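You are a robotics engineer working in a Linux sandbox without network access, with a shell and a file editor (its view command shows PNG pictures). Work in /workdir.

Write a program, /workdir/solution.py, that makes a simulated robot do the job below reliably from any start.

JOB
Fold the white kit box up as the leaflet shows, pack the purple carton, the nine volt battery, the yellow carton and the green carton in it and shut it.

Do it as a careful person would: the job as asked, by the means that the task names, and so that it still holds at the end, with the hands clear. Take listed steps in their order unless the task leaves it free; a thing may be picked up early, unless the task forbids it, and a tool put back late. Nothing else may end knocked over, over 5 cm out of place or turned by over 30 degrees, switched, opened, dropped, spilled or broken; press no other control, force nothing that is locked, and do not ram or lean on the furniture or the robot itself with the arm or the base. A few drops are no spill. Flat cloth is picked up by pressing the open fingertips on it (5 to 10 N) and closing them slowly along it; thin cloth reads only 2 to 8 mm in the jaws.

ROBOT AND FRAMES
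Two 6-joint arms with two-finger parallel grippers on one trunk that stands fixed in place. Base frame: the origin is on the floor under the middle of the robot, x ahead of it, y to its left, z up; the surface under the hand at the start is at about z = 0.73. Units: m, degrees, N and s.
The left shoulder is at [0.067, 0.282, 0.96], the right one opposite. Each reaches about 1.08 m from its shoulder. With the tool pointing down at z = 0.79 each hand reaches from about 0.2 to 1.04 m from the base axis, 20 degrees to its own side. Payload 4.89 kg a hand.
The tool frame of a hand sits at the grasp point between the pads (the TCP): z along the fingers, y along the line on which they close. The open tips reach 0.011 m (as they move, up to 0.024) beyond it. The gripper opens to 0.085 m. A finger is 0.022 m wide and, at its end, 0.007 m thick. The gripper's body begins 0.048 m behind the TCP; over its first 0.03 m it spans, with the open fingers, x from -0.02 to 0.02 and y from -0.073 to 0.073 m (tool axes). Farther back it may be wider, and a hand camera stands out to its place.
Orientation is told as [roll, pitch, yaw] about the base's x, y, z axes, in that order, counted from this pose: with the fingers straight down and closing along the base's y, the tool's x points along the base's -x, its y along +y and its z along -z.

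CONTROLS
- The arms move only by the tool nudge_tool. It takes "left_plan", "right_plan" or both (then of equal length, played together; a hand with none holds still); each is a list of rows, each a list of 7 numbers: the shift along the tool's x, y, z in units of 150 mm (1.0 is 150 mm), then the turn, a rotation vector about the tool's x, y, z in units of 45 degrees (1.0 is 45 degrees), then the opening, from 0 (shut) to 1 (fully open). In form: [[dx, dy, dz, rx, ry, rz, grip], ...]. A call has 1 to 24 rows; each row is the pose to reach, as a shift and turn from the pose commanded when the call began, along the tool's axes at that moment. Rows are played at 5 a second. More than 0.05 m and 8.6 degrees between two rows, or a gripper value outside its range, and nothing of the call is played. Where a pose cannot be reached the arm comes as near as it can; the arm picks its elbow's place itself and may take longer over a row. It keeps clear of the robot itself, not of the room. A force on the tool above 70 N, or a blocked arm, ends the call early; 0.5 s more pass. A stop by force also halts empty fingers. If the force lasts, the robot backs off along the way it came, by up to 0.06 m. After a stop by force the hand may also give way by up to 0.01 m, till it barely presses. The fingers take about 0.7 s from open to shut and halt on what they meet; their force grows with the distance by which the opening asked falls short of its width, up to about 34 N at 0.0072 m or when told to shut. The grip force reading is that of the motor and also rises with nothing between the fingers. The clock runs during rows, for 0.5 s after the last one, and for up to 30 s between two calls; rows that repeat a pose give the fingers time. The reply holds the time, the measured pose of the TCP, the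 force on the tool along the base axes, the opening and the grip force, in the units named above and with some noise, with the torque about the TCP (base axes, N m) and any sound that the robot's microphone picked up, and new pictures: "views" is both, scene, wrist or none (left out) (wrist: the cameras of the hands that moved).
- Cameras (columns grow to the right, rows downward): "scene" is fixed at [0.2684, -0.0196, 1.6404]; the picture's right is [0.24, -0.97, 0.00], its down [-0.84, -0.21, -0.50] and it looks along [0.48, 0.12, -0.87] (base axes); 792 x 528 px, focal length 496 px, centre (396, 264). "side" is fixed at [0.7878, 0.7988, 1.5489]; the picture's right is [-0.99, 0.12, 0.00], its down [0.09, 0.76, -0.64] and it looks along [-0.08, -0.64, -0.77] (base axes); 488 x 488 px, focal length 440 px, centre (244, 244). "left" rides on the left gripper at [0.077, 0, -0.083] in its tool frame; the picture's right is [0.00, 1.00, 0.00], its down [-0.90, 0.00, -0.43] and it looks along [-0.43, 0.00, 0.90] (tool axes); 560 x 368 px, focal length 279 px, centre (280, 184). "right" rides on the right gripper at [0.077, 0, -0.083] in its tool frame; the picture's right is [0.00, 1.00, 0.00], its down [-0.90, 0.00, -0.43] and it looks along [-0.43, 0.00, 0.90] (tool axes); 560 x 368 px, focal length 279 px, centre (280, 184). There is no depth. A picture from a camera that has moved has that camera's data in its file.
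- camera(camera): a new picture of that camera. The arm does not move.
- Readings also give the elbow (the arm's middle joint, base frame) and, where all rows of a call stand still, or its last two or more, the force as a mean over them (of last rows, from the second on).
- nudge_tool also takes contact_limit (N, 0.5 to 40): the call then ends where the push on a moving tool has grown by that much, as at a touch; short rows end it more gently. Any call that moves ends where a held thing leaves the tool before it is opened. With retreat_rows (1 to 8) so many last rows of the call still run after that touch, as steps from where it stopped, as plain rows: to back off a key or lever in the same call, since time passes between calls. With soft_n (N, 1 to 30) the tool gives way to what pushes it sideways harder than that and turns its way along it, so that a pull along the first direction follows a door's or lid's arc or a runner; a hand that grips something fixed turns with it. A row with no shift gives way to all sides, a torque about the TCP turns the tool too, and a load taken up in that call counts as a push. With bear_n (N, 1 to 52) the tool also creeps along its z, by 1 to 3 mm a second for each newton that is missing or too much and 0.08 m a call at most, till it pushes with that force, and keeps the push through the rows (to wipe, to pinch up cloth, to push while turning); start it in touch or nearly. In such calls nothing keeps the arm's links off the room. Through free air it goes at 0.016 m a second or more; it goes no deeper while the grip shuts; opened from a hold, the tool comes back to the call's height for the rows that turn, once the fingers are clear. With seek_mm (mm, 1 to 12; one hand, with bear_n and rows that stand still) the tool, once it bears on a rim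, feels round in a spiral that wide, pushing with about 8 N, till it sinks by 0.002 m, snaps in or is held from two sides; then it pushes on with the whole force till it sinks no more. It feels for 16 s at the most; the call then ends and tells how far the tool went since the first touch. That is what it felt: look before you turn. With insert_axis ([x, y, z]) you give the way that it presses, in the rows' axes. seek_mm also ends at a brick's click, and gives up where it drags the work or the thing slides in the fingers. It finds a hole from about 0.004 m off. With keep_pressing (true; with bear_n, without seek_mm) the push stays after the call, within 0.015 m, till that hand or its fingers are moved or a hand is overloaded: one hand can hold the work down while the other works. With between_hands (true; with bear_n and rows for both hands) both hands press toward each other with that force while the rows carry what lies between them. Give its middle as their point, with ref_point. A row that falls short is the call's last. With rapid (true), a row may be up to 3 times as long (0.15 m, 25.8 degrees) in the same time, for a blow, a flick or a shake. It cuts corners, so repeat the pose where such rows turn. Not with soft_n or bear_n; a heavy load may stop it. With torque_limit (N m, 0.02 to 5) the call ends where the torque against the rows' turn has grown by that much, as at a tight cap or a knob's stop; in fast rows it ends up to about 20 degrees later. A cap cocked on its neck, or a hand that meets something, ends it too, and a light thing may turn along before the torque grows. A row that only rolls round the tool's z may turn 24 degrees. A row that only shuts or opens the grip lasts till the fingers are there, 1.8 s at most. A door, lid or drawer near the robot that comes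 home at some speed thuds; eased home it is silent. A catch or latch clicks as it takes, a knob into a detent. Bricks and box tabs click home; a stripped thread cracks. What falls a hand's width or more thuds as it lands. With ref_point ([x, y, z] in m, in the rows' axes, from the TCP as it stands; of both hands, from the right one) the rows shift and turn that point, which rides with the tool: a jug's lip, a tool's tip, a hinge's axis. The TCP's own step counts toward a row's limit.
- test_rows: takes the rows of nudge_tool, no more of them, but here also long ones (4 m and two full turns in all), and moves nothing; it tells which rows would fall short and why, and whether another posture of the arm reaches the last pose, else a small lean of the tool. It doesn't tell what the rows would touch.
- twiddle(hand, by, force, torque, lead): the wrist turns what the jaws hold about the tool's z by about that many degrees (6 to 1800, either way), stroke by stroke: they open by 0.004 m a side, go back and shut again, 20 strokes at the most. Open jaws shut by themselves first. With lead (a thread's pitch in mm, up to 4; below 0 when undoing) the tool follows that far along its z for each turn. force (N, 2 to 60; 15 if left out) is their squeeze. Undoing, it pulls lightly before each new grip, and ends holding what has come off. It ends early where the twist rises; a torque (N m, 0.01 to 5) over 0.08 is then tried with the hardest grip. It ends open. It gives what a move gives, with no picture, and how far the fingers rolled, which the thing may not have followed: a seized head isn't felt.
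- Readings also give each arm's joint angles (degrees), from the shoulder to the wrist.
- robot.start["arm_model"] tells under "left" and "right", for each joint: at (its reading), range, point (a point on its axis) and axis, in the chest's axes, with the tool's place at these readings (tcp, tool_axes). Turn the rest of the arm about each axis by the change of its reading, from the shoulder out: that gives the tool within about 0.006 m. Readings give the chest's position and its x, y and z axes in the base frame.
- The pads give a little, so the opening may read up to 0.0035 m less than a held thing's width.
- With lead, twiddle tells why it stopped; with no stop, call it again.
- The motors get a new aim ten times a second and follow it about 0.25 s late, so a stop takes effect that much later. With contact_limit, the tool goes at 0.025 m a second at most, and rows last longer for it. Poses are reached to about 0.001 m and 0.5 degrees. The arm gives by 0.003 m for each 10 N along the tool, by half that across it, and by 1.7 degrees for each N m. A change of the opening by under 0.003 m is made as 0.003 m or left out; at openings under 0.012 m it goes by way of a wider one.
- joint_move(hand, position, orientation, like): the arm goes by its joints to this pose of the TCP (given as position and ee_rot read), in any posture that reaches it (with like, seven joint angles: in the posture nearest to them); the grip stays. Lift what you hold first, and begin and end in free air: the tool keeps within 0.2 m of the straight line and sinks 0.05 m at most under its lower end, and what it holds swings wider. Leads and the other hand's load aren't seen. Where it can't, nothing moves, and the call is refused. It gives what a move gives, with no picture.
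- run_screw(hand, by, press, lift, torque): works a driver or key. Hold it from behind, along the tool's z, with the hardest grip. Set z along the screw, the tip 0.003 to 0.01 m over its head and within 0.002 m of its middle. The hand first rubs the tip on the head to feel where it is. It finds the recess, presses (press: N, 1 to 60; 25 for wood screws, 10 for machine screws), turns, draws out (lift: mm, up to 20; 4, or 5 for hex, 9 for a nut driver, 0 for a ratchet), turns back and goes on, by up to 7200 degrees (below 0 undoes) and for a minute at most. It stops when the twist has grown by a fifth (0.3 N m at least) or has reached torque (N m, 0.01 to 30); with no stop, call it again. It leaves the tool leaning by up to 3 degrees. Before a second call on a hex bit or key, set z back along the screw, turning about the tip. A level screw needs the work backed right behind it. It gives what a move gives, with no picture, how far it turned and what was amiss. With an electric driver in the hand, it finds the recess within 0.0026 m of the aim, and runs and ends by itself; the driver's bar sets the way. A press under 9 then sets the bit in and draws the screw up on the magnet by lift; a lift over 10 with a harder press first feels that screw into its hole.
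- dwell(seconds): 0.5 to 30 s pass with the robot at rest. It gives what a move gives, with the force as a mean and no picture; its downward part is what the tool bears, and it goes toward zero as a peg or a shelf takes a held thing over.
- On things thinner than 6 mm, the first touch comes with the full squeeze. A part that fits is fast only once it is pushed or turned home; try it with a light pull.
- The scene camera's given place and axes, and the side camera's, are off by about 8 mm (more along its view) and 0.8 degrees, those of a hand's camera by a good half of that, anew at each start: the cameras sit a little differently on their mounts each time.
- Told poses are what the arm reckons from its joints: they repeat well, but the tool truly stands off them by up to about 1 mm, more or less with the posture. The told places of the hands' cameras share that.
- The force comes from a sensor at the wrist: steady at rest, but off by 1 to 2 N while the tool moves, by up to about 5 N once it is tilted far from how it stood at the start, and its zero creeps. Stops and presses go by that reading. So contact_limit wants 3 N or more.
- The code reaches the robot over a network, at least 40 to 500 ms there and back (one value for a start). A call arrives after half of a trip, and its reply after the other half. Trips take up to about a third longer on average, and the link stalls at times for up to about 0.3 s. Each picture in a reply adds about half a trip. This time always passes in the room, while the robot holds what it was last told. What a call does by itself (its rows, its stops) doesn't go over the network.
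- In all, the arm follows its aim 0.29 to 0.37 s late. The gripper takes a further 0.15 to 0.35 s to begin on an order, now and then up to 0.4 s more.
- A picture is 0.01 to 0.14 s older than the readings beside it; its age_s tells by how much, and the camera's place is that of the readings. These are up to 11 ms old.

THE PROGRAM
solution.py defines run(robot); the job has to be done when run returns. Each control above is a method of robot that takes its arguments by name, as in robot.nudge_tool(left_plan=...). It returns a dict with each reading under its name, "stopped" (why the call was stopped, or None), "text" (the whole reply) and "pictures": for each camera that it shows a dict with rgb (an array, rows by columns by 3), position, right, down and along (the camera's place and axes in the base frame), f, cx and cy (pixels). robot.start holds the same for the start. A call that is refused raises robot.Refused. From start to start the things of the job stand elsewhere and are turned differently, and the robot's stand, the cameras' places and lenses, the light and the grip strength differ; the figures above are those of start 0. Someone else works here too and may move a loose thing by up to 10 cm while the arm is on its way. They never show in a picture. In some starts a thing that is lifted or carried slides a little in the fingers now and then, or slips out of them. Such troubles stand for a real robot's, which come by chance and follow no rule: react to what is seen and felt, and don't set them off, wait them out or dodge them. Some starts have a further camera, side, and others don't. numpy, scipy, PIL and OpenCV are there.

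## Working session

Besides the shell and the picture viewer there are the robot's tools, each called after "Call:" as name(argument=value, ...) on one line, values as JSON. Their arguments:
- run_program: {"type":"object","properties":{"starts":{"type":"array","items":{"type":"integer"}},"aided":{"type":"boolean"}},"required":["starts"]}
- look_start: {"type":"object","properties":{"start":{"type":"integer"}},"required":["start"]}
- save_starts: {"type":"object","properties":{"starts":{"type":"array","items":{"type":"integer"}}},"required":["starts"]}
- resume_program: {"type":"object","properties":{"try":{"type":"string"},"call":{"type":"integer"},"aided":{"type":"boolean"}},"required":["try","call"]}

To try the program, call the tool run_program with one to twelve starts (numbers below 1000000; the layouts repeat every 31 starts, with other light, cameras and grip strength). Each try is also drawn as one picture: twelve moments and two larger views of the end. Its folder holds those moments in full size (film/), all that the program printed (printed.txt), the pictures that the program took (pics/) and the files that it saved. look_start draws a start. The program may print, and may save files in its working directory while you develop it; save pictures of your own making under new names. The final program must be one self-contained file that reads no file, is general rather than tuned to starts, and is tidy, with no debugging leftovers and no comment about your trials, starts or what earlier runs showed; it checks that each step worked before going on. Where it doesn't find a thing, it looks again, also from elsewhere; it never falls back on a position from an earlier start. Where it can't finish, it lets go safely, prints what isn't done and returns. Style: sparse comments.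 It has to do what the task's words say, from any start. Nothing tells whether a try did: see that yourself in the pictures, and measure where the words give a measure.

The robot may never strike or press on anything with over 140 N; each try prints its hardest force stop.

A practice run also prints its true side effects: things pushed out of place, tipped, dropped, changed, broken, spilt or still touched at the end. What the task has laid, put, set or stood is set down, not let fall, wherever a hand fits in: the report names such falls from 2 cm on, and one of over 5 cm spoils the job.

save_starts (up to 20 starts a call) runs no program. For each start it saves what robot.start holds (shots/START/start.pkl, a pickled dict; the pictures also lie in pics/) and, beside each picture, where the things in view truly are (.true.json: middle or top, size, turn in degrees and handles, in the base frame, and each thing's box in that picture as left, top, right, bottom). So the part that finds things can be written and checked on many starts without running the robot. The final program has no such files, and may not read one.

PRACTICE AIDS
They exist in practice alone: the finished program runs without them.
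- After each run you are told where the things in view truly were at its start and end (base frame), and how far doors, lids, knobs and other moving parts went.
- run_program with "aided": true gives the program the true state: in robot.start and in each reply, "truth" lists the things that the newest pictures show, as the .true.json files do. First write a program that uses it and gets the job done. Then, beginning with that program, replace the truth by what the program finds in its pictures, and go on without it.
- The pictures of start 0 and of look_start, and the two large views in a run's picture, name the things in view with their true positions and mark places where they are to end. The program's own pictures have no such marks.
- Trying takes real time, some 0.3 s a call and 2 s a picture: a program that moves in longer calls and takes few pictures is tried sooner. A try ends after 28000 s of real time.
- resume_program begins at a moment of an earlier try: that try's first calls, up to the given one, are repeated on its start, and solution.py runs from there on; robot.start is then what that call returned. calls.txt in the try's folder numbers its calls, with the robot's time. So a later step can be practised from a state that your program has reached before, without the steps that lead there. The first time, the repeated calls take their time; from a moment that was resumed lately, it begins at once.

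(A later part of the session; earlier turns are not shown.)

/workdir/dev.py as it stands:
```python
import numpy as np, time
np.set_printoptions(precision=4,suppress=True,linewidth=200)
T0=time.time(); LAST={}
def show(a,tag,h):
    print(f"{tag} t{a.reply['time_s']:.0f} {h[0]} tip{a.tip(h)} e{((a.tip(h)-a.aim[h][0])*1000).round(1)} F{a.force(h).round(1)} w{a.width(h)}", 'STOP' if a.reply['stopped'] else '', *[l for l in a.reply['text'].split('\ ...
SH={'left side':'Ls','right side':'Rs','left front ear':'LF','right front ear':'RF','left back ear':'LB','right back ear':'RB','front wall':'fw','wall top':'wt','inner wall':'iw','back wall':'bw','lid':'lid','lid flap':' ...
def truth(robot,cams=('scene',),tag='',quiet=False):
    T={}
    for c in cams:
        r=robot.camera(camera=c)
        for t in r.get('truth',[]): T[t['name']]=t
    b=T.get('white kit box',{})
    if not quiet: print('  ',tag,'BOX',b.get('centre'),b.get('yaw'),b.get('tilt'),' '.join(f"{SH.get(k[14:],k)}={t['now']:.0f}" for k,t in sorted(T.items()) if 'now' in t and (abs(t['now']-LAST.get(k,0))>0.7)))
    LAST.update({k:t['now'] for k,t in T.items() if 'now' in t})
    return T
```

```bash
cd /workdir; ls; wc -l motion.py sight.py job.py; cat drive.py res.py
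```

```text
__pycache__
clear.py
dev.py
drive.py
dry.py
ed.py
fake.py
fold.py
job.py
kin.py
lib0.py
mont.py
motion.py
pics
res.py
runs
shots
sight.py
solution.py
start0
t_item.py
t_loc.py
t_pull.py
t_sight.py
t_table.py
topv.py
vw.py
  173 motion.py
  413 sight.py
  811 job.py
 1397 total
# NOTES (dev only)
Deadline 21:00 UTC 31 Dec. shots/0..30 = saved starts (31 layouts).
"""dev driver: logs truth, saves state after each step, can resume"""
import sys,pickle,time,traceback,os
import job,sight,motion
from job import *
from dev import SH
np.set_printoptions(precision=1,suppress=True,linewidth=200)
class Proxy:
    def __init__(s,r,n=0): s.r=r; s.n=n; s.T={}; s.start=r.start; s.Refused=r.Refused; s.last=r.start; s.fmax=0; s.heard=[]; s.trace=[]; s.t=0
    def __getattr__(s,k):
        f=getattr(s.r,k)
        def call(**kw):
            s.n+=1; d=f(**kw); s.last=d
            for t in d.get('truth',[]) or []: s.T[t['name']]=t
            for h in HANDS:
                if h+'_wrist_force' in d: s.fmax=max(s.fmax,np.linalg.norm(d[h+'_wrist_force']))
            for l in d['text'].split('\n'):
                if 'short' in l: s.heard.append(f'{s.n}:{l[:160]}')
                if 'heard' in l: s.heard.append(f"{s.n}:{l[6:30]}")
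                if 'stopped' in l and 'changed by as much' not in l and ('left the tool' not in l or s.job.carrier): s.heard.append(f"{s.n}:{l[:70]}")
            if 'left_position' in d and 'left_width' in d: s.trace=s.trace[-5:]+[f"    {s.n} {k[:5]} t{d['time_s']:.1f} "+' '.join(f"{h[0]}{np.round(s.job.box.local(np.array(d[h+'_position']))*1000,1) if s.job.box else ''} F{np.array(d[h+'_wrist_force'])} w{d[h+'_width']*1000:.0f}" for h in HANDS)]
            s.t=d.get('time_s',s.t)
            return d
        return call
class Dev(Job):
    LAST={}; LOG=[]
    def angles(s):
        T=s.robot.T; o=' '.join(f"{SH.get(k[14:],k)}={t['now']:.0f}" for k,t in sorted(T.items()) if 'now' in t and abs(t['now']-s.LAST.get(k,0))>1.5)
        s.LAST.update({k:t['now'] for k,t in T.items() if 'now' in t and abs(t['now']-s.LAST.get(k,0))>1.5}); return o
    def view(s,h):
        v=Job.view(s,h); s.LOG.append((s.robot.n,h,s.arms.width(h),list(s.folded),s.robot.last['pictures'][h],dict(s.robot.T),None if s.box is None else s.box.pose,None)); return v
    def refit(s,views):
        b,ag=Job.refit(s,views); t=s.robot.T.get('white kit box')
        e=f"err{b.local(np.array(t['centre']))[:2]*1000} {wrap(b.pose[2]-90-t['yaw']):.1f}" if t else ''
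        print(f"  #{s.robot.n} loc{len(views)} ag{ag:.2f} {e} off{s.home.local(b.o)[:2]*1000} {wrap(b.pose[2]-s.home.pose[2]):.1f}",s.angles())
        return b,ag
    def err(s,item):
        t=s.robot.T.get(item.name); p=item.pose
        return f"{item.name[:4]} {np.round(p.centre[:2],3).tolist()} err{(p.centre-t['centre'])*1000} {wrap(bearing(p.axes[0])-t['yaw'],180):.0f} tilt{np.degrees(np.arccos(min(1,abs(p.axes[2,2])))):.0f}/{t.get('tilt')}" if t and p else item.name[:4]
    def spot(s,item,*a,**k):
        ok=Job.spot(s,item,*a,**k); print(f"  #{s.robot.n} spot {'' if ok else 'MISS '}{s.err(item)}"); return ok
    def inspect(s,item):
        print('  INSPECT',item.name,*s.robot.heard); Job.inspect(s,item); print('  inspected',s.err(item))
    def rehearse(s,box,name,w):
        ok=Job.rehearse(s,box,name,w)
        if not ok: print('  no',box.pose[:2].round(2).tolist(),name,w,s.robot.last['text'][28:90])
        s.robot.heard.clear(); return ok
    def preload(s,*a):
        r=Job.preload(s,*a); print(f"  preload out{r[0]*1000:.1f} edge{r[1]*1000:.1f}"); return r
    def bear(s,h,f):
        Job.bear(s,h,f)
        if f in(40,25): s.robot.camera(camera='scene'); print('  bear',f,s.box.local(s.arms.tip(h))*1000,s.arms.force(h),s.angles(),*s.robot.heard); s.robot.heard.clear()
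    def latch(s,h):
        s.robot.camera(camera='scene'); print('  pinched',s.arms.width(h),s.angles()); Job.latch(s,h)
    def withdraw(s):
        print(*s.robot.trace,sep='\n'); print('   ',s.angles()); Job.withdraw(s)
    def hook(s,*a):
        Job.hook(s,*a); print('  hook',s.angles())
    def pull(s): print('  pull'); Job.pull(s)
    def tow(s): print('  tow'); Job.tow(s)
def run(robot,resume=None,until=99,keep=True,cls=Dev):
    first=0; p=Proxy(robot); j=cls(p); p.job=j; out=sys.stdout; sys.stdout=open('log.txt','w',buffering=1); k=0; ok=False
    if resume:
        first,p.n,state,aim=pickle.load(open(resume,'rb')); j.__dict__.update(state)
    steps=list(j.steps())
    try:
        for k in range(first,min(until,len(steps))):
            name,step=steps[k]; p.fmax=0
            ok=j.attempt(name,step)
            print(f"[{k}] {name} {'ok' if ok else 'FAILED'} call {p.n} t{p.t:.0f} F{p.fmax:.0f}",*p.heard,j.angles(),flush=True); p.heard.clear()
            if k==1: print('  home',j.home.pose.round(3).tolist(),'edge',round(j.table.edge,3),'end',round(j.table.end,3),'lid',j.lid_home.pose.round(3).tolist(),''.join(h[0] for h in j.cast.values()))
            if not ok: break
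            pickle.dump((k+1,p.n,{a:b for a,b in j.__dict__.items() if a not in('robot','arms')},j.arms.aim),open(f'state{k+1}.pkl','wb'))
    except Exception: print(traceback.format_exc()[-900:])
    if keep: pickle.dump((j.lenses,j.LOG),open('views.pkl','wb'))
    sys.stdout=out; print('ended at step',k,ok)
import sys,re
run,k=sys.argv[1],int(sys.argv[2]); until=sys.argv[3] if len(sys.argv)>3 else '99'
open('solution.py','w').write(f"import sys; sys.path.insert(0,'/workdir')\nimport drive\ndef run(robot): drive.run(robot,'/workdir/runs/{run}/state{k}.pkl',until={until})\n" if k else f"import sys; sys.path.insert(0,'/workdir')\nimport drive\ndef run(robot): drive.run(robot,until={until})\n")
if k: print([l[:70] for l in open(f'runs/{run}/log.txt') if l.startswith(f'[{k-1}]')])
```

```bash
cd /workdir; cat motion.py
```

```text
import re

import numpy as np
from scipy.spatial.transform import Rotation

X, Y, Z = np.eye(3)
DOWN = np.diag([-1.0, 1.0, -1.0])
HANDS = ("left", "right")
SIDE = {"left": 1.0, "right": -1.0}
OTHER = {"left": "right", "right": "left"}
OPEN = 0.085
PAD = 0.011  # half a finger's width


class Trouble(Exception):
    pass


def unit(v):
    v = np.asarray(v, float)
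    return v / np.linalg.norm(v)


def heading(degrees):
    a = np.radians(degrees)
    return np.array([np.cos(a), np.sin(a), 0.0])


def bearing(v):
    return np.degrees(np.arctan2(v[1], v[0]))


def wrap(degrees, period=360.0):
    return (degrees + period / 2) % period - period / 2


def tool(camera_side=-X, lean=(0.0, 0.0, 0.0)):
    """Fingers down, the wrist tipped toward `lean` by its length in degrees."""
    x = unit(camera_side)
    upright = np.column_stack([x, np.cross(-Z, x), -Z])
    return Rotation.from_rotvec(np.radians(np.cross(Z, lean))).as_matrix() @ upright


def tip_reach(width):
    """How far the fingertips stand beyond the TCP at this opening."""
    return 0.011 + 0.914 * (np.sqrt(0.0571 ** 2 - (width / 2 - 0.0049) ** 2) - 0.043)


def reach_margin(hand, tip, rot):
    """By how much the arm could stretch further than this pose needs."""
    side, z = SIDE[hand], rot[:, 2]
    wrist = tip - 0.266 * z - [0.06, 0.42 * side, 0.96]
    radial = np.sqrt(max(wrist[0] ** 2 + wrist[1] ** 2 - 0.134 ** 2, 1e-6))
    ahead = heading(bearing(wrist) + side * np.degrees(np.arctan2(0.134, radial)))
    joint = wrist - 0.0997 * unit(np.cross(z, np.cross(Z, ahead)))
    return 0.8165 - np.hypot(joint @ ahead, joint[2])


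def within_reach(hand, tip, rot):
    while reach_margin(hand, tip, rot) < 0.01:
        tip = tip + 0.005 * unit([0.06, 0.42 * SIDE[hand], tip[2]] - tip)
    return tip


class Arms:
    """Moves the hands through waypoints (fingertip, orientation, opening) given in the base frame."""

    def __init__(self, robot):
        self.robot, self.reply = robot, robot.start
        self.aim = {h: [None, None, float(np.clip(self.width(h), 0, OPEN))] for h in HANDS}
        self.sync(*HANDS)

    def rot(self, hand):
        return Rotation.from_euler("xyz", self.reply[hand + "_ee_rot"], degrees=True).as_matrix() @ DOWN

    def tcp(self, hand):
        return np.array(self.reply[hand + "_position"])

    def tip(self, hand):
        return self.tcp(hand) + tip_reach(self.aim[hand][2]) * self.rot(hand)[:, 2]

    def width(self, hand):
        return self.reply[hand + "_width"]

    def force(self, hand):
        return np.array(self.reply.get(hand + "_mean force", self.reply[hand + "_wrist_force"]))

    def sync(self, *hands):
        for hand in hands:
            self.aim[hand][:2] = self.tip(hand), self.rot(hand)

    def _rows(self, ways, step, turn):
        rows, now = {h: [] for h in ways}, {h: self.aim[h] for h in ways}
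        for i in range(max(map(len, ways.values()))):
            goal, spin, count = {}, {}, 1
            for h, way in ways.items():
                point = tuple(way[i]) if i < len(way) else ()
                goal[h] = [old if new is None else new for old, new in zip(now[h], point + (None,) * 3)]
                spin[h] = Rotation.from_matrix(now[h][1].T @ goal[h][1]).as_rotvec()
                count = max(count, np.linalg.norm(goal[h][0] - now[h][0]) / step,
                            np.degrees(np.linalg.norm(spin[h])) / turn)
            count = int(np.ceil(count - 1e-6))
            for h in ways:
                (p0, r0, w0), (p1, _, w1) = now[h], goal[h]
                rows[h] += [[p0 + (p1 - p0) * f, r0 @ Rotation.from_rotvec(spin[h] * f).as_matrix(), w0 + (w1 - w0) * f]
                            for f in np.arange(1, count + 1) / count]
            now = goal
        return rows

    def _plan(self, hand, rows):
        p0, r0, w0 = self.aim[hand]
        start = p0 - tip_reach(w0) * r0[:, 2]
        return [[*map(float, r0.T @ (p - tip_reach(w) * r[:, 2] - start) / 0.15),
                 *map(float, np.degrees(Rotation.from_matrix(r0.T @ r).as_rotvec()) / 45),
                 float(np.clip(w / OPEN, 0, 1))] for p, r, w in rows]

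    def play(self, ways, step=0.035, turn=8.0, check=True, laden=False, **options):
        """True if all rows were played; False after a touch or, when laden, a slip."""
        rows = self._rows(ways, step, turn)
        for first in range(0, max(map(len, rows.values())), 24):
            part = {h: r[first:first + 24] for h, r in rows.items()}
            try:
                self.reply = self.robot.nudge_tool(**{h + "_plan": self._plan(h, r) for h, r in part.items()}, **options)
            except self.robot.Refused as refusal:
                raise Trouble(f"a move was refused: {refusal}")
            for h in part:
                self.aim[h] = list(part[h][-1])
            if self.reply["stopped"]:
                self.sync(*HANDS)
                slipped, row = "left the tool" in self.reply["text"], re.search(r"in row (\d+)", self.reply["text"])
                if slipped and row and not laden:
                    rest = {h: r[min(first + int(row[1]), len(r)) - 1:] for h, r in rows.items()}
                    return self.play(rest, step, turn, check, **options)
                if slipped or "contact_limit" in options:
                    return False
                raise Trouble(f"a move was stopped: {self.reply['stopped']}")
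            for h in part if check and "bear_n" not in options else ():
                if np.linalg.norm(self.tip(h) - self.aim[h][0]) > 0.012 + 0.0004 * np.linalg.norm(self.force(h)):
                    self.sync(*part)
                    raise Trouble(f"the {h} hand fell short of its aim")
        return True

    def can_play(self, ways):
        return "short" not in self.robot.test_rows(**{h + "_plan": self._plan(h, way) for h, way in ways.items()})["text"]

    def arrive(self, hand, *way, **options):
        """Ends at rest in free air, where the reading is the pose commanded."""
        played = self.go(hand, *way, settle=3, **options)
        self.sync(hand)
        return played

    def go(self, hand, *way, settle=0, **options):
        return self.play({hand: list(way) + [()] * settle}, **options)

    def shift(self, hand, by, **options):
        return self.go(hand, (self.aim[hand][0] + by,), **options)

    def grip(self, hand, width, **options):
        """Sets the opening with the wrist at rest."""
        tip, rot, before = self.aim[hand]
        return self.go(hand, (tip + (tip_reach(width) - tip_reach(before)) * rot[:, 2], rot, width), settle=2, **options)

    def touch(self, hand, by, limit=3):
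        return not self.shift(hand, by, step=0.002, contact_limit=limit)

    def route(self, hand, tip, rot, width, height):
        """Up, across with the yaw passing through zero, and down."""
        p0, r0, _ = self.aim[hand]
        high0, high1 = (within_reach(hand, np.append(p[:2], max(p[2], height)), r) for p, r in ((p0, r0), (tip, rot)))
        way = [(high0,)] if height > p0[2] + 0.001 else []
        if abs(bearing(-r0[:, 0]) - bearing(-rot[:, 0])) > 150:
            way.append(((high0 + high1) / 2, DOWN))
        return way + [(high1, rot, width), (tip,)]
```

```bash
cd /workdir; cat sight.py
```

```text
from collections import namedtuple
from itertools import combinations, product

import cv2
from scipy.optimize import least_squares, minimize
from motion import *

TABLE, CARD = 0.73, 0.003
HALF_X, HALF_Y = 0.0864, 0.0817
WALL, EAR_Y = 0.048, 0.0783
SIDE_LENGTH, WING_LENGTH = 0.0486, 0.040
WING_X, INNER_Y, FLAP_Y = 0.082, -0.1364, 0.2825

# One half of each panel's free outline, front to back, in the box's axes.
OUTLINE = {
    "inner crease": [(0, -0.1825), (0.031, -0.1825), (0.032, -0.1855), (0.064, -0.1855), (0.065, -0.1825), (0.081, -0.1825),
              (0.0835, -0.14)],
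    "side": [(0.09, -0.1385), (0.1228, -0.1385), (0.1328, -0.1175), (0.1328, -0.08), (0.1348, -0.079), (0.1348, 0.079),
             (0.1328, 0.08), (0.1328, 0.1135), (0.123, 0.1338), (0.09, 0.1338)],
    "wing": [(0.088, 0.1365), (0.1025, 0.146), (0.1223, 0.178), (0.1223, 0.2605), (0.086, 0.2752)],
    "flap": [(0.0775, 0.284), (0.066, 0.3226), (0, 0.3226)],
}
# The front and the sides of the latched tray, as seen from above.
RIM = [[(-0.082, -0.0828, 0.0495), (0.082, -0.0828, 0.0495)], [(0.0852, -0.08, 0.05), (0.0852, 0.075, 0.05)],
       [(-0.0852, 0.075, 0.05), (-0.0852, -0.08, 0.05)]]
FINGER = np.array([(140, 220), (202, 220), (202, 290), (165, 368), (0, 368), (0, 292), (70, 290)])


def mirrored(half):
    return np.vstack([half, np.multiply(half, [-1, 1])[::-1]])


BLANK = mirrored(np.vstack(list(OUTLINE.values())))


class Frame:
    """The box's axes: x away from the robot, y from the front wall to the lid."""

    def __init__(self, pose):
        self.pose = np.array(pose, float)
        self.o, self.y = np.array([pose[0], pose[1], TABLE]), heading(pose[2])
        self.front, self.back = HANDS[::-1] if self.y[1] > 0 else HANDS
        self.x = np.cross(self.y, Z) * SIDE[self.back]
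        self.axes = np.array([self.x, self.y, Z])

    def at(self, x, y, z=0.0):
        return self.place(np.array([x, y, z]))

    def place(self, points):
        return self.o + points @ self.axes[:np.shape(points)[-1]]

    def local(self, points):
        return (points - self.o) @ self.axes.T

    def tool(self, camera_side=(-1, 0), lean=(0, 0)):
        return tool(camera_side @ self.axes[:2], lean @ self.axes[:2])

    def moved(self, x, y):
        return Frame((*self.at(x, y)[:2], self.pose[2]))

    def way_to(self, goal):
        change = np.append(goal.pose[:2] - self.pose[:2], wrap(goal.pose[2] - self.pose[2]))
        return [Frame(self.pose + part * change) for part in np.linspace(0, 1, 8)]


class Lens:
    """What has been learnt about one wrist camera: how it sits on its mount and what white looks like."""

    def __init__(self):
        self.mount, self.white = np.zeros(6), None


class View:
    def __init__(self, picture, lens, opening=OPEN):
        self.lens, self.rgb = lens, cv2.GaussianBlur(np.asarray(picture["rgb"], np.float32), (0, 0), 0.7)
        self.told = np.array(picture["position"])
        self.axes = np.column_stack([picture[k] for k in ("right", "down", "along")])
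        self.f, self.centre = picture["f"], np.array([picture["cx"], picture["cy"]]) - 0.5
        self.clear = np.zeros(self.rgb.shape[:2], np.float32)
        self.clear[2:-6, 2:-2] = 1
        finger = FINGER + np.outer(FINGER[:, 0] > 150, [int((OPEN - opening) * 1150), 0])
        cv2.fillPoly(self.clear, [finger, finger * [-1, 1] + [self.rgb.shape[1], 0]], 0)
        if lens.white is None:
            blue = self.rgb[..., 2]
            lens.white = np.median(self.rgb[blue >= np.percentile(blue, 94)], axis=0)

    def project(self, points):
        mount = self.lens.mount
        p = ((points - self.told) @ self.axes - mount[:3]) @ Rotation.from_rotvec(mount[3:]).as_matrix()
        return self.centre + self.f * p[..., :2] / np.maximum(p[..., 2:], 1e-3)

    def ground(self, pixel, height):
        mount = self.lens.mount
        eye = self.told + self.axes @ mount[:3]
        ray = self.axes @ Rotation.from_rotvec(mount[3:]).apply(np.append((pixel - self.centre) / self.f, 1))
        return eye + ray * (height - eye[2]) / ray[2]

    def sample(self, pixels):
        """Colours as parts of white, and whether they are in sight."""
        at = pixels.astype(np.float32).reshape(len(pixels), -1, 2)
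        colour, seen = (cv2.remap(image, at, None, cv2.INTER_LINEAR) for image in (self.rgb, self.clear))
        return colour.reshape(*pixels.shape[:-1], 3) / self.lens.white, seen.reshape(pixels.shape[:-1]) > 0.99

    def colours(self, points):
        return self.sample(self.project(points))


CELL = 0.004
GRID = np.stack([*np.meshgrid(np.arange(0.3, 1.3, CELL), np.arange(-0.8, 0.8, CELL), indexing="ij"),
                 np.full((250, 400), TABLE)], axis=-1)


def cells(points):
    """Column and row in GRID."""
    return np.round((points[..., :2] - GRID[0, 0, :2]) / CELL).astype(np.int32)[..., ::-1]


def mosaic(views, measure, height=0.0):
    """The mean of a measure of colour over the views that show each cell, and how many do."""
    shots = [view.colours(GRID + height * Z) for view in views]
    count = sum(seen.astype(int) for _, seen in shots)
    return (sum(measure(colour) * seen for colour, seen in shots) / np.maximum(count, 1)).astype(np.float32), count


def cardness(colour):
    return np.clip((colour[..., 2] / np.maximum(colour[..., 0], 0.55) - 0.72) * 6, -1, 1)


def edge_points(lines, spacing=0.005):
    """Points along lines that have the card on their left, with the way out from it."""
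    points, outward = [], []
    for line in lines:
        for p, q in zip(line[:-1], line[1:]):
            count = int((np.linalg.norm(q - p) - 0.004) / spacing) + 1
            points += [(p + q) / 2 + (k - (count - 1) / 2) * spacing * unit(q - p) for k in range(count)]
            outward += [np.cross(unit(q - p), Z)] * count
    return np.array(points), np.array(outward)


def box_edges(folded=()):
    """The outline of what still lies flat and of what stands."""
    lines = [np.array(line) for line in RIM if "inner wall" in folded]
    for name, line in OUTLINE.items():
        line = np.column_stack([line, np.full(len(line), CARD)])
        for half, points in ("far", line), ("near", line[::-1] * [-1, 1, 1]):
            if name not in folded and f"{half} {name}" not in folded:
                lines.append(points)
    if "near wing" in folded and "back" not in folded:
        lines.append(np.array([(-WING_X - CARD / 2, y, CARD / 2) for y in (0.27, 0.14)]))
    return edge_points(lines)


def spot_box(views, edges, near=None):
    """A rough pose of the box, anywhere or not far from `near`, and how well it matches."""
    points, outward = edges
    high = points[:, 2] > 2 * CARD
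    floor = np.mgrid[-0.07:0.07:0.01, -0.07:0.07:0.01, 0:1].reshape(3, -1).T
    bands = [(points + step * outward, (0.3 if step < 0 else -0.5) / 3 / len(points))
             for step in (-0.012, -0.008, -0.004, 0.004, 0.008, 0.012)]
    layers = [(0.0, [(floor, 0.2 / len(floor))] + [(band[~high], weight) for band, weight in bands]),
              (WALL, [(band[high], weight) for band, weight in bands])][:1 + high.any()]
    layers = [(mosaic(views, cardness, height)[0], parts) for height, parts in layers]
    allowed = near is None or np.linalg.norm(GRID - near.o, axis=-1) < 0.16
    best, half = (-1.0, None), 92
    for yaw in np.arange(1, 360, 2) if near is None else near.pose[2] + np.arange(-40, 41, 2):
        score = 0
        for card, parts in layers:
            shape = np.zeros((2 * half + 1,) * 2, np.float32)
            for part, weight in parts:
                index = np.round(Frame((0, 0, yaw)).place(part)[:, :2] / CELL).astype(int) + half
                np.add.at(shape, tuple(index.T), weight)
            score = score + cv2.filter2D(card, -1, shape, borderType=cv2.BORDER_CONSTANT) * allowed
        i = np.unravel_index(score.argmax(), score.shape)
        if score[i] > best[0]:
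            best = score[i], (*GRID[i][:2], yaw)
    return Frame(best[1]), best[0]


def match_edges(view, points, outward, reach):
    """Where the white ends near each point: the pixels, the normals, which were found and which are in sight."""
    pixels = view.project(points)
    along = view.project(points + 0.001 * np.cross(Z, outward)) - pixels
    normal = along[:, ::-1] * [1, -1] / (np.linalg.norm(along, axis=1, keepdims=True) + 1e-9)
    normal *= np.sign(np.sum(normal * (view.project(points + 0.001 * outward) - pixels), axis=1, keepdims=True))
    steps = np.arange(-reach - 2, reach + 2.1, 0.5)
    colour, seen = view.sample(pixels[:, None] + steps[:, None] * normal[:, None])
    white = colour[..., 2] - 0.6 * colour[..., 0]  # about zero on wood, in light or shade
    drop = white[:, :-4] - white[:, 4:]
    rows, i = np.arange(len(points)), drop[:, 1:-1].argmax(axis=1) + 1
    before, peak, after = drop[rows, i - 1], drop[rows, i], drop[rows, i + 1]
    offset = steps[i + 2] + 0.25 * np.clip((before - after) / np.minimum(before - 2 * peak + after, -1e-6), -1, 1)
    inside, outside = white[rows, np.maximum(i - 2, 0)], white[rows, np.minimum(i + 6, len(steps) - 1)]
    low, high = points[:, 2] < TABLE + 0.9 * CARD, points[:, 2] > TABLE + 2 * CARD
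    facing = np.sum((view.told - points) * outward, axis=1)
    in_sight = seen.all(axis=1) & ~(low & (facing < 0.01) | high & (facing > -0.01))
    found = (in_sight & (peak > np.maximum(0.25 * inside, 0.025)) & (peak >= np.maximum(before, after))
             & ~(high & (outside > 0.45 * inside)))
    return pixels + offset[:, None] * normal, normal, found, in_sight


def fit_box(views, box, edges, lenses=(), reaches=(12, 8, 4, 2)):
    """Refines the box's pose, and the mounts of `lenses`; also gives the share of the edges in sight that agree."""
    points, outward = edges
    spread = np.tile([0.003] * 3 + [0.006] * 3, len(lenses))
    state = np.concatenate([box.pose] + [lens.mount for lens in lenses])

    def apply(state):
        for lens, mount in zip(lenses, state[3:].reshape(-1, 6)):
            lens.mount = mount
        return Frame(state[:3])

    def misses(state):
        placed = apply(state).place(points)
        return np.concatenate([np.sum((view.project(placed) - pixels) * normal, axis=1)[found]
                               for view, (pixels, normal, found, _) in zip(views, matches)])

    for reach in reaches:
        frame = apply(state)
        matches = [match_edges(view, frame.place(points), outward @ frame.axes, reach) for view in views]
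        state = least_squares(lambda s: np.concatenate([misses(s), 0.3 * (s[:3] - box.pose) / [0.01, 0.01, 3], s[3:] / spread]),
                              state, loss="soft_l1", f_scale=reach / 6, x_scale=np.append([0.002, 0.002, 0.5], spread)).x
    agreeing = np.vstack([outward[match[2]] for match in matches])[np.abs(misses(state)) < 1]
    both_ways = min(1.0, np.sum(agreeing[:, :2] ** 2, axis=0).min() / 12)
    return apply(state), both_ways * len(agreeing) / max(sum(match[3].sum() for match in matches), 40)


def is_shut(view, box):
    """A lid that stands up would hide the top edges of the far and the back wall."""
    for line in [(0.0879, -0.07), (0.0879, 0.07)], [(0.07, 0.0832), (-0.07, 0.0832)]:
        points, outward = edge_points([np.column_stack([line, [0.051] * 2])])
        if match_edges(view, box.place(points), outward @ box.axes, 4)[2].mean() < 0.6:
            return False
    return True


def fill(points, grow=0.0):
    """The cells inside a polygon, grown by so many metres."""
    mask = cv2.fillPoly(np.zeros(GRID.shape[:2], np.uint8), [cells(points)], 1)
    return distance_to(mask) <= grow


def distance_to(mask):
    return cv2.distanceTransform(np.uint8(mask == 0), cv2.DIST_L2, 5) * CELL


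def chroma(colour):
    logs = np.log(colour + 0.02)
    return logs[..., ::2] - logs[..., 1:2]


def balance(views, box):
    """Takes each camera's white from the blank."""
    points = GRID[fill(box.place(0.8 * BLANK))]
    for lens in {view.lens for view in views}:
        shots = [view.colours(points) for view in views if view.lens is lens]
        lens.white = lens.white * np.percentile(np.vstack([colour[seen] for colour, seen in shots]), 60, axis=0)


class Table:
    """The table's near edge, its right end, the bare wood and the leaflet."""

    def __init__(self, views, box):
        blank = fill(box.place(BLANK), 0.008)
        shots = [view.colours(GRID[fill(box.place(BLANK), 0.05) & ~blank]) for view in views]
        around = np.vstack([colour[seen] for colour, seen in shots])
        self.wood = np.median(around[(around[:, 0] > 1.3 * around[:, 2]) & (around[:, 0] > 0.4)], axis=0)
        share, count = mosaic(views, self.woodness)
        signs, middle = np.where((count > 0) & ~blank, 2 * share - 1, 0), box.at(0, 0.07)
        self.inward, self.edge = self._border(signs, middle, np.arange(-60, 60, 0.5), 0.34)
        self.along, self.end = self._border(signs, middle, [bearing(self.inward) + 90], 0.7)
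        self.top = self.inside(GRID) > 0
        self.bare = self.top & ((share > 0.3) | blank)
        grey, _ = mosaic(views, lambda colour: np.linalg.norm(chroma(colour), axis=-1) < 0.2)
        paper = cv2.morphologyEx(np.uint8(self.top & ~self.bare & (grey > 0.4)), cv2.MORPH_OPEN, np.ones((17, 17)))
        for _ in range(8):
            paper = cv2.dilate(paper, np.ones((3, 3))) & ~self.bare
        self.leaflet = distance_to(paper)

    def inside(self, points):
        return np.minimum(points @ self.inward - self.edge, points @ self.along - self.end)

    def woodness(self, colour):
        tint = np.linalg.norm(chroma(colour) - chroma(self.wood), axis=-1)
        return np.clip((0.27 - tint) / 0.1, 0, 1) * np.clip((colour[..., 0] / self.wood[0] - 0.45) / 0.2, 0, 1)

    @staticmethod
    def _border(signs, middle, angles, farthest):
        """The straight line behind which the wood begins: its inward normal and its offset."""
        points, values, best = GRID[signs != 0] - middle, signs[signs != 0], (-np.inf,)
        for angle in angles:
            profile, bins = np.histogram(points @ heading(angle), np.arange(-farthest, 0, 0.002), weights=values)
            score = np.convolve(profile, np.repeat([1, -1], 12), "valid")
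            best = max(best, (score.max(), angle, bins[score.argmax() + 12]))
        return heading(best[1]), middle @ heading(best[1]) + best[2]


def lookup(chart, points):
    column, row = np.moveaxis(np.clip(cells(points), 0, np.array(chart.shape[::-1]) - 1), -1, 0)
    return chart[row, column]


CORNERS = np.array([(x, y, z) for z in (-0.5, 0.5) for x, y in ((0.5, 0.5), (-0.5, 0.5), (-0.5, -0.5), (0.5, -0.5))])
COMPASS = np.array([heading(angle)[:2] for angle in range(0, 360, 15)])
Pose = namedtuple("Pose", "centre axes")  # the axes are rows: along the length, the width and the thickness


class Item:
    def __init__(self, name, size, hues, saturations):
        self.name, self.size, self.hues, self.saturations = name, np.array(size), hues, saturations
        self.pose = None

    @property
    def foot(self):
        return np.append(self.pose.centre[:2], TABLE)

    @property
    def flat(self):
        return self.pose.axes[2, 2] > 0.999

    def corners(self, pose=None):
        centre, axes = pose or self.pose
        return centre + (CORNERS * self.size) @ axes

    def resting(self, x, y, yaw, base=TABLE, upright=2):
        """The pose on a level surface, with this one of its axes upright."""
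        axes = np.insert([heading(yaw), heading(yaw + 90)], upright, Z, axis=0)
        return Pose(np.array([x, y, base + self.size[upright] / 2]), axes)

    def patches(self, view):
        """Outlines of what has the item's colour: without and with its shaded sides, and joined across glare."""
        hsv = cv2.cvtColor(np.float32(view.rgb / view.lens.white), cv2.COLOR_RGB2HSV)
        shaded = cv2.inRange(hsv, (0, 0, 0), (360, 1, 0.27)) & np.uint8(255 * view.clear)
        scale = view.f / (view.told[2] - TABLE)
        for saturation in self.saturations:
            mask = cv2.inRange(hsv, (self.hues[0], saturation, 0.08), (self.hues[1], 1, 9))
            mask = cv2.morphologyEx(cv2.medianBlur(mask, 3), cv2.MORPH_CLOSE, np.ones((5, 5)))
            grown = mask.copy()
            for _ in range(int(0.011 * scale)):
                grown |= cv2.dilate(grown, np.ones((3, 3))) & shaded
            for image in [mask] + [grown] * int(grown.sum() > 1.02 * mask.sum()):
                parts = [part[:, 0] for part in cv2.findContours(image, cv2.RETR_EXTERNAL, cv2.CHAIN_APPROX_SIMPLE)[0]
                         if cv2.contourArea(part) > 80]
                pairs = [pair for pair in map(np.vstack, combinations(parts, 2)) if np.ptp(pair, axis=0).max() < 0.1 * scale]
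                yield from (np.float32(cv2.convexHull(part)[:, 0]) for part in parts + pairs)

    def overlap(self, view, patch, pose):
        shape = cv2.convexHull(np.float32(view.project(self.corners(pose))))
        common = cv2.intersectConvexConvex(shape, patch)[0]
        return common / (cv2.contourArea(patch) + cv2.contourArea(shape) - common)

    def sightings(self, view, whole, base=TABLE, upright=2):
        """Resting poses at which the item would fill a patch of its colour, with how well it does."""
        for patch in self.patches(view):
            if whole and not view.sample(patch + 2 * np.sign(patch - patch.mean(axis=0)))[1].all():
                continue

            def miss(place):
                return -self.overlap(view, patch, self.resting(*place, base, upright))

            middle = view.ground((patch.min(axis=0) + patch.max(axis=0)) / 2, base + self.size[upright] / 2)
            best = min((np.append(middle[:2], yaw) for yaw in range(0, 180, 10)), key=miss)
            for guess in (best, best + [0, 0, 90]) if miss(best) < -0.4 else ():
                simplex = guess + np.vstack([np.zeros(3), np.diag([0.003, 0.003, 6])])
                fit = minimize(miss, guess, method="Nelder-Mead", options={"initial_simplex": simplex, "maxfev": 90})
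                yield -fit.fun, self.resting(*fit.x, base, upright)

    def matches(self, shots, pose):
        """For each view and its patches: how well the pose covers the best one, and that patch."""
        return [max(((self.overlap(view, patch, pose), patch) for patch in patches), key=lambda pair: pair[0], default=(0, None))
                for view, patches in shots]

    def refine(self, shots, guess, tilt=None):
        """Fits the pose's outline to the patches; it stays level unless a tilt is given to start from."""
        free = np.array([1, 1, 0, 0, 0, 1]) if tilt is None else np.ones(6)

        def posed(change):
            return Pose(guess.centre + (free * change)[:3], Rotation.from_rotvec((free * change)[3:]).apply(guess.axes))

        def misses(change):
            corners = self.corners(posed(change))
            return np.concatenate([(view.project(corners) @ COMPASS.T).max(axis=0) - (patch @ COMPASS.T).max(axis=0)
                                   for (view, _), (match, patch) in zip(shots, chosen) if match > 0]
                                  + [[1000 * min(0, corners[:, 2].min() - TABLE)]])

        change = np.append(np.zeros(3), np.zeros(3) if tilt is None else tilt)
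        for _ in range(2):
            chosen = self.matches(shots, posed(change))
            change = least_squares(misses, change, loss="soft_l1", x_scale=[0.002] * 3 + [0.1] * 3, max_nfev=12).x
        return np.mean([match for match, _ in self.matches(shots, posed(change))]) + 0.06 * (tilt is None), posed(change)

    def lie(self, views, floor):
        """The pose, however tumbled, that best explains several views from close by, and how well it does."""
        shots, fits = [(view, list(self.patches(view))) for view in views], [(0, None)]
        for upright in range(3):
            hits = [hit for view in views for hit in self.sightings(view, False, floor, upright)
                    if np.linalg.norm(hit[1].centre - self.pose.centre) < 0.08]
            for _, guess in sorted(hits, key=lambda hit: -hit[0])[:3]:
                tilts = 0.45 * np.delete(guess.axes, upright, axis=0)
                fits += [self.refine(shots, guess, tilt) for tilt in (None, np.zeros(3), *tilts, *-tilts)]
        return max(fits, key=lambda fit: fit[0])

    def slide(self, view, pose, along):
        """How far from `pose` the held item sits between the pads."""
        fits = [(self.overlap(view, patch, Pose(pose.centre + by * along, pose.axes)), by)
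                for patch in self.patches(view) for by in np.arange(-0.025, 0.0251, 0.001)]
        return max(fits + [(0.65, 0.0)])[1]


def make_items():
    return [Item("purple carton", (0.060, 0.053, 0.017), (225, 280), (0.18, 0.09)),
            Item("nine volt battery", (0.049, 0.026, 0.018), (175, 210), (0.25, 0.11)),
            Item("yellow carton", (0.062, 0.036, 0.020), (37, 58), (0.45, 0.17)),
            Item("green carton", (0.066, 0.044, 0.018), (120, 165), (0.2, 0.09))]
```

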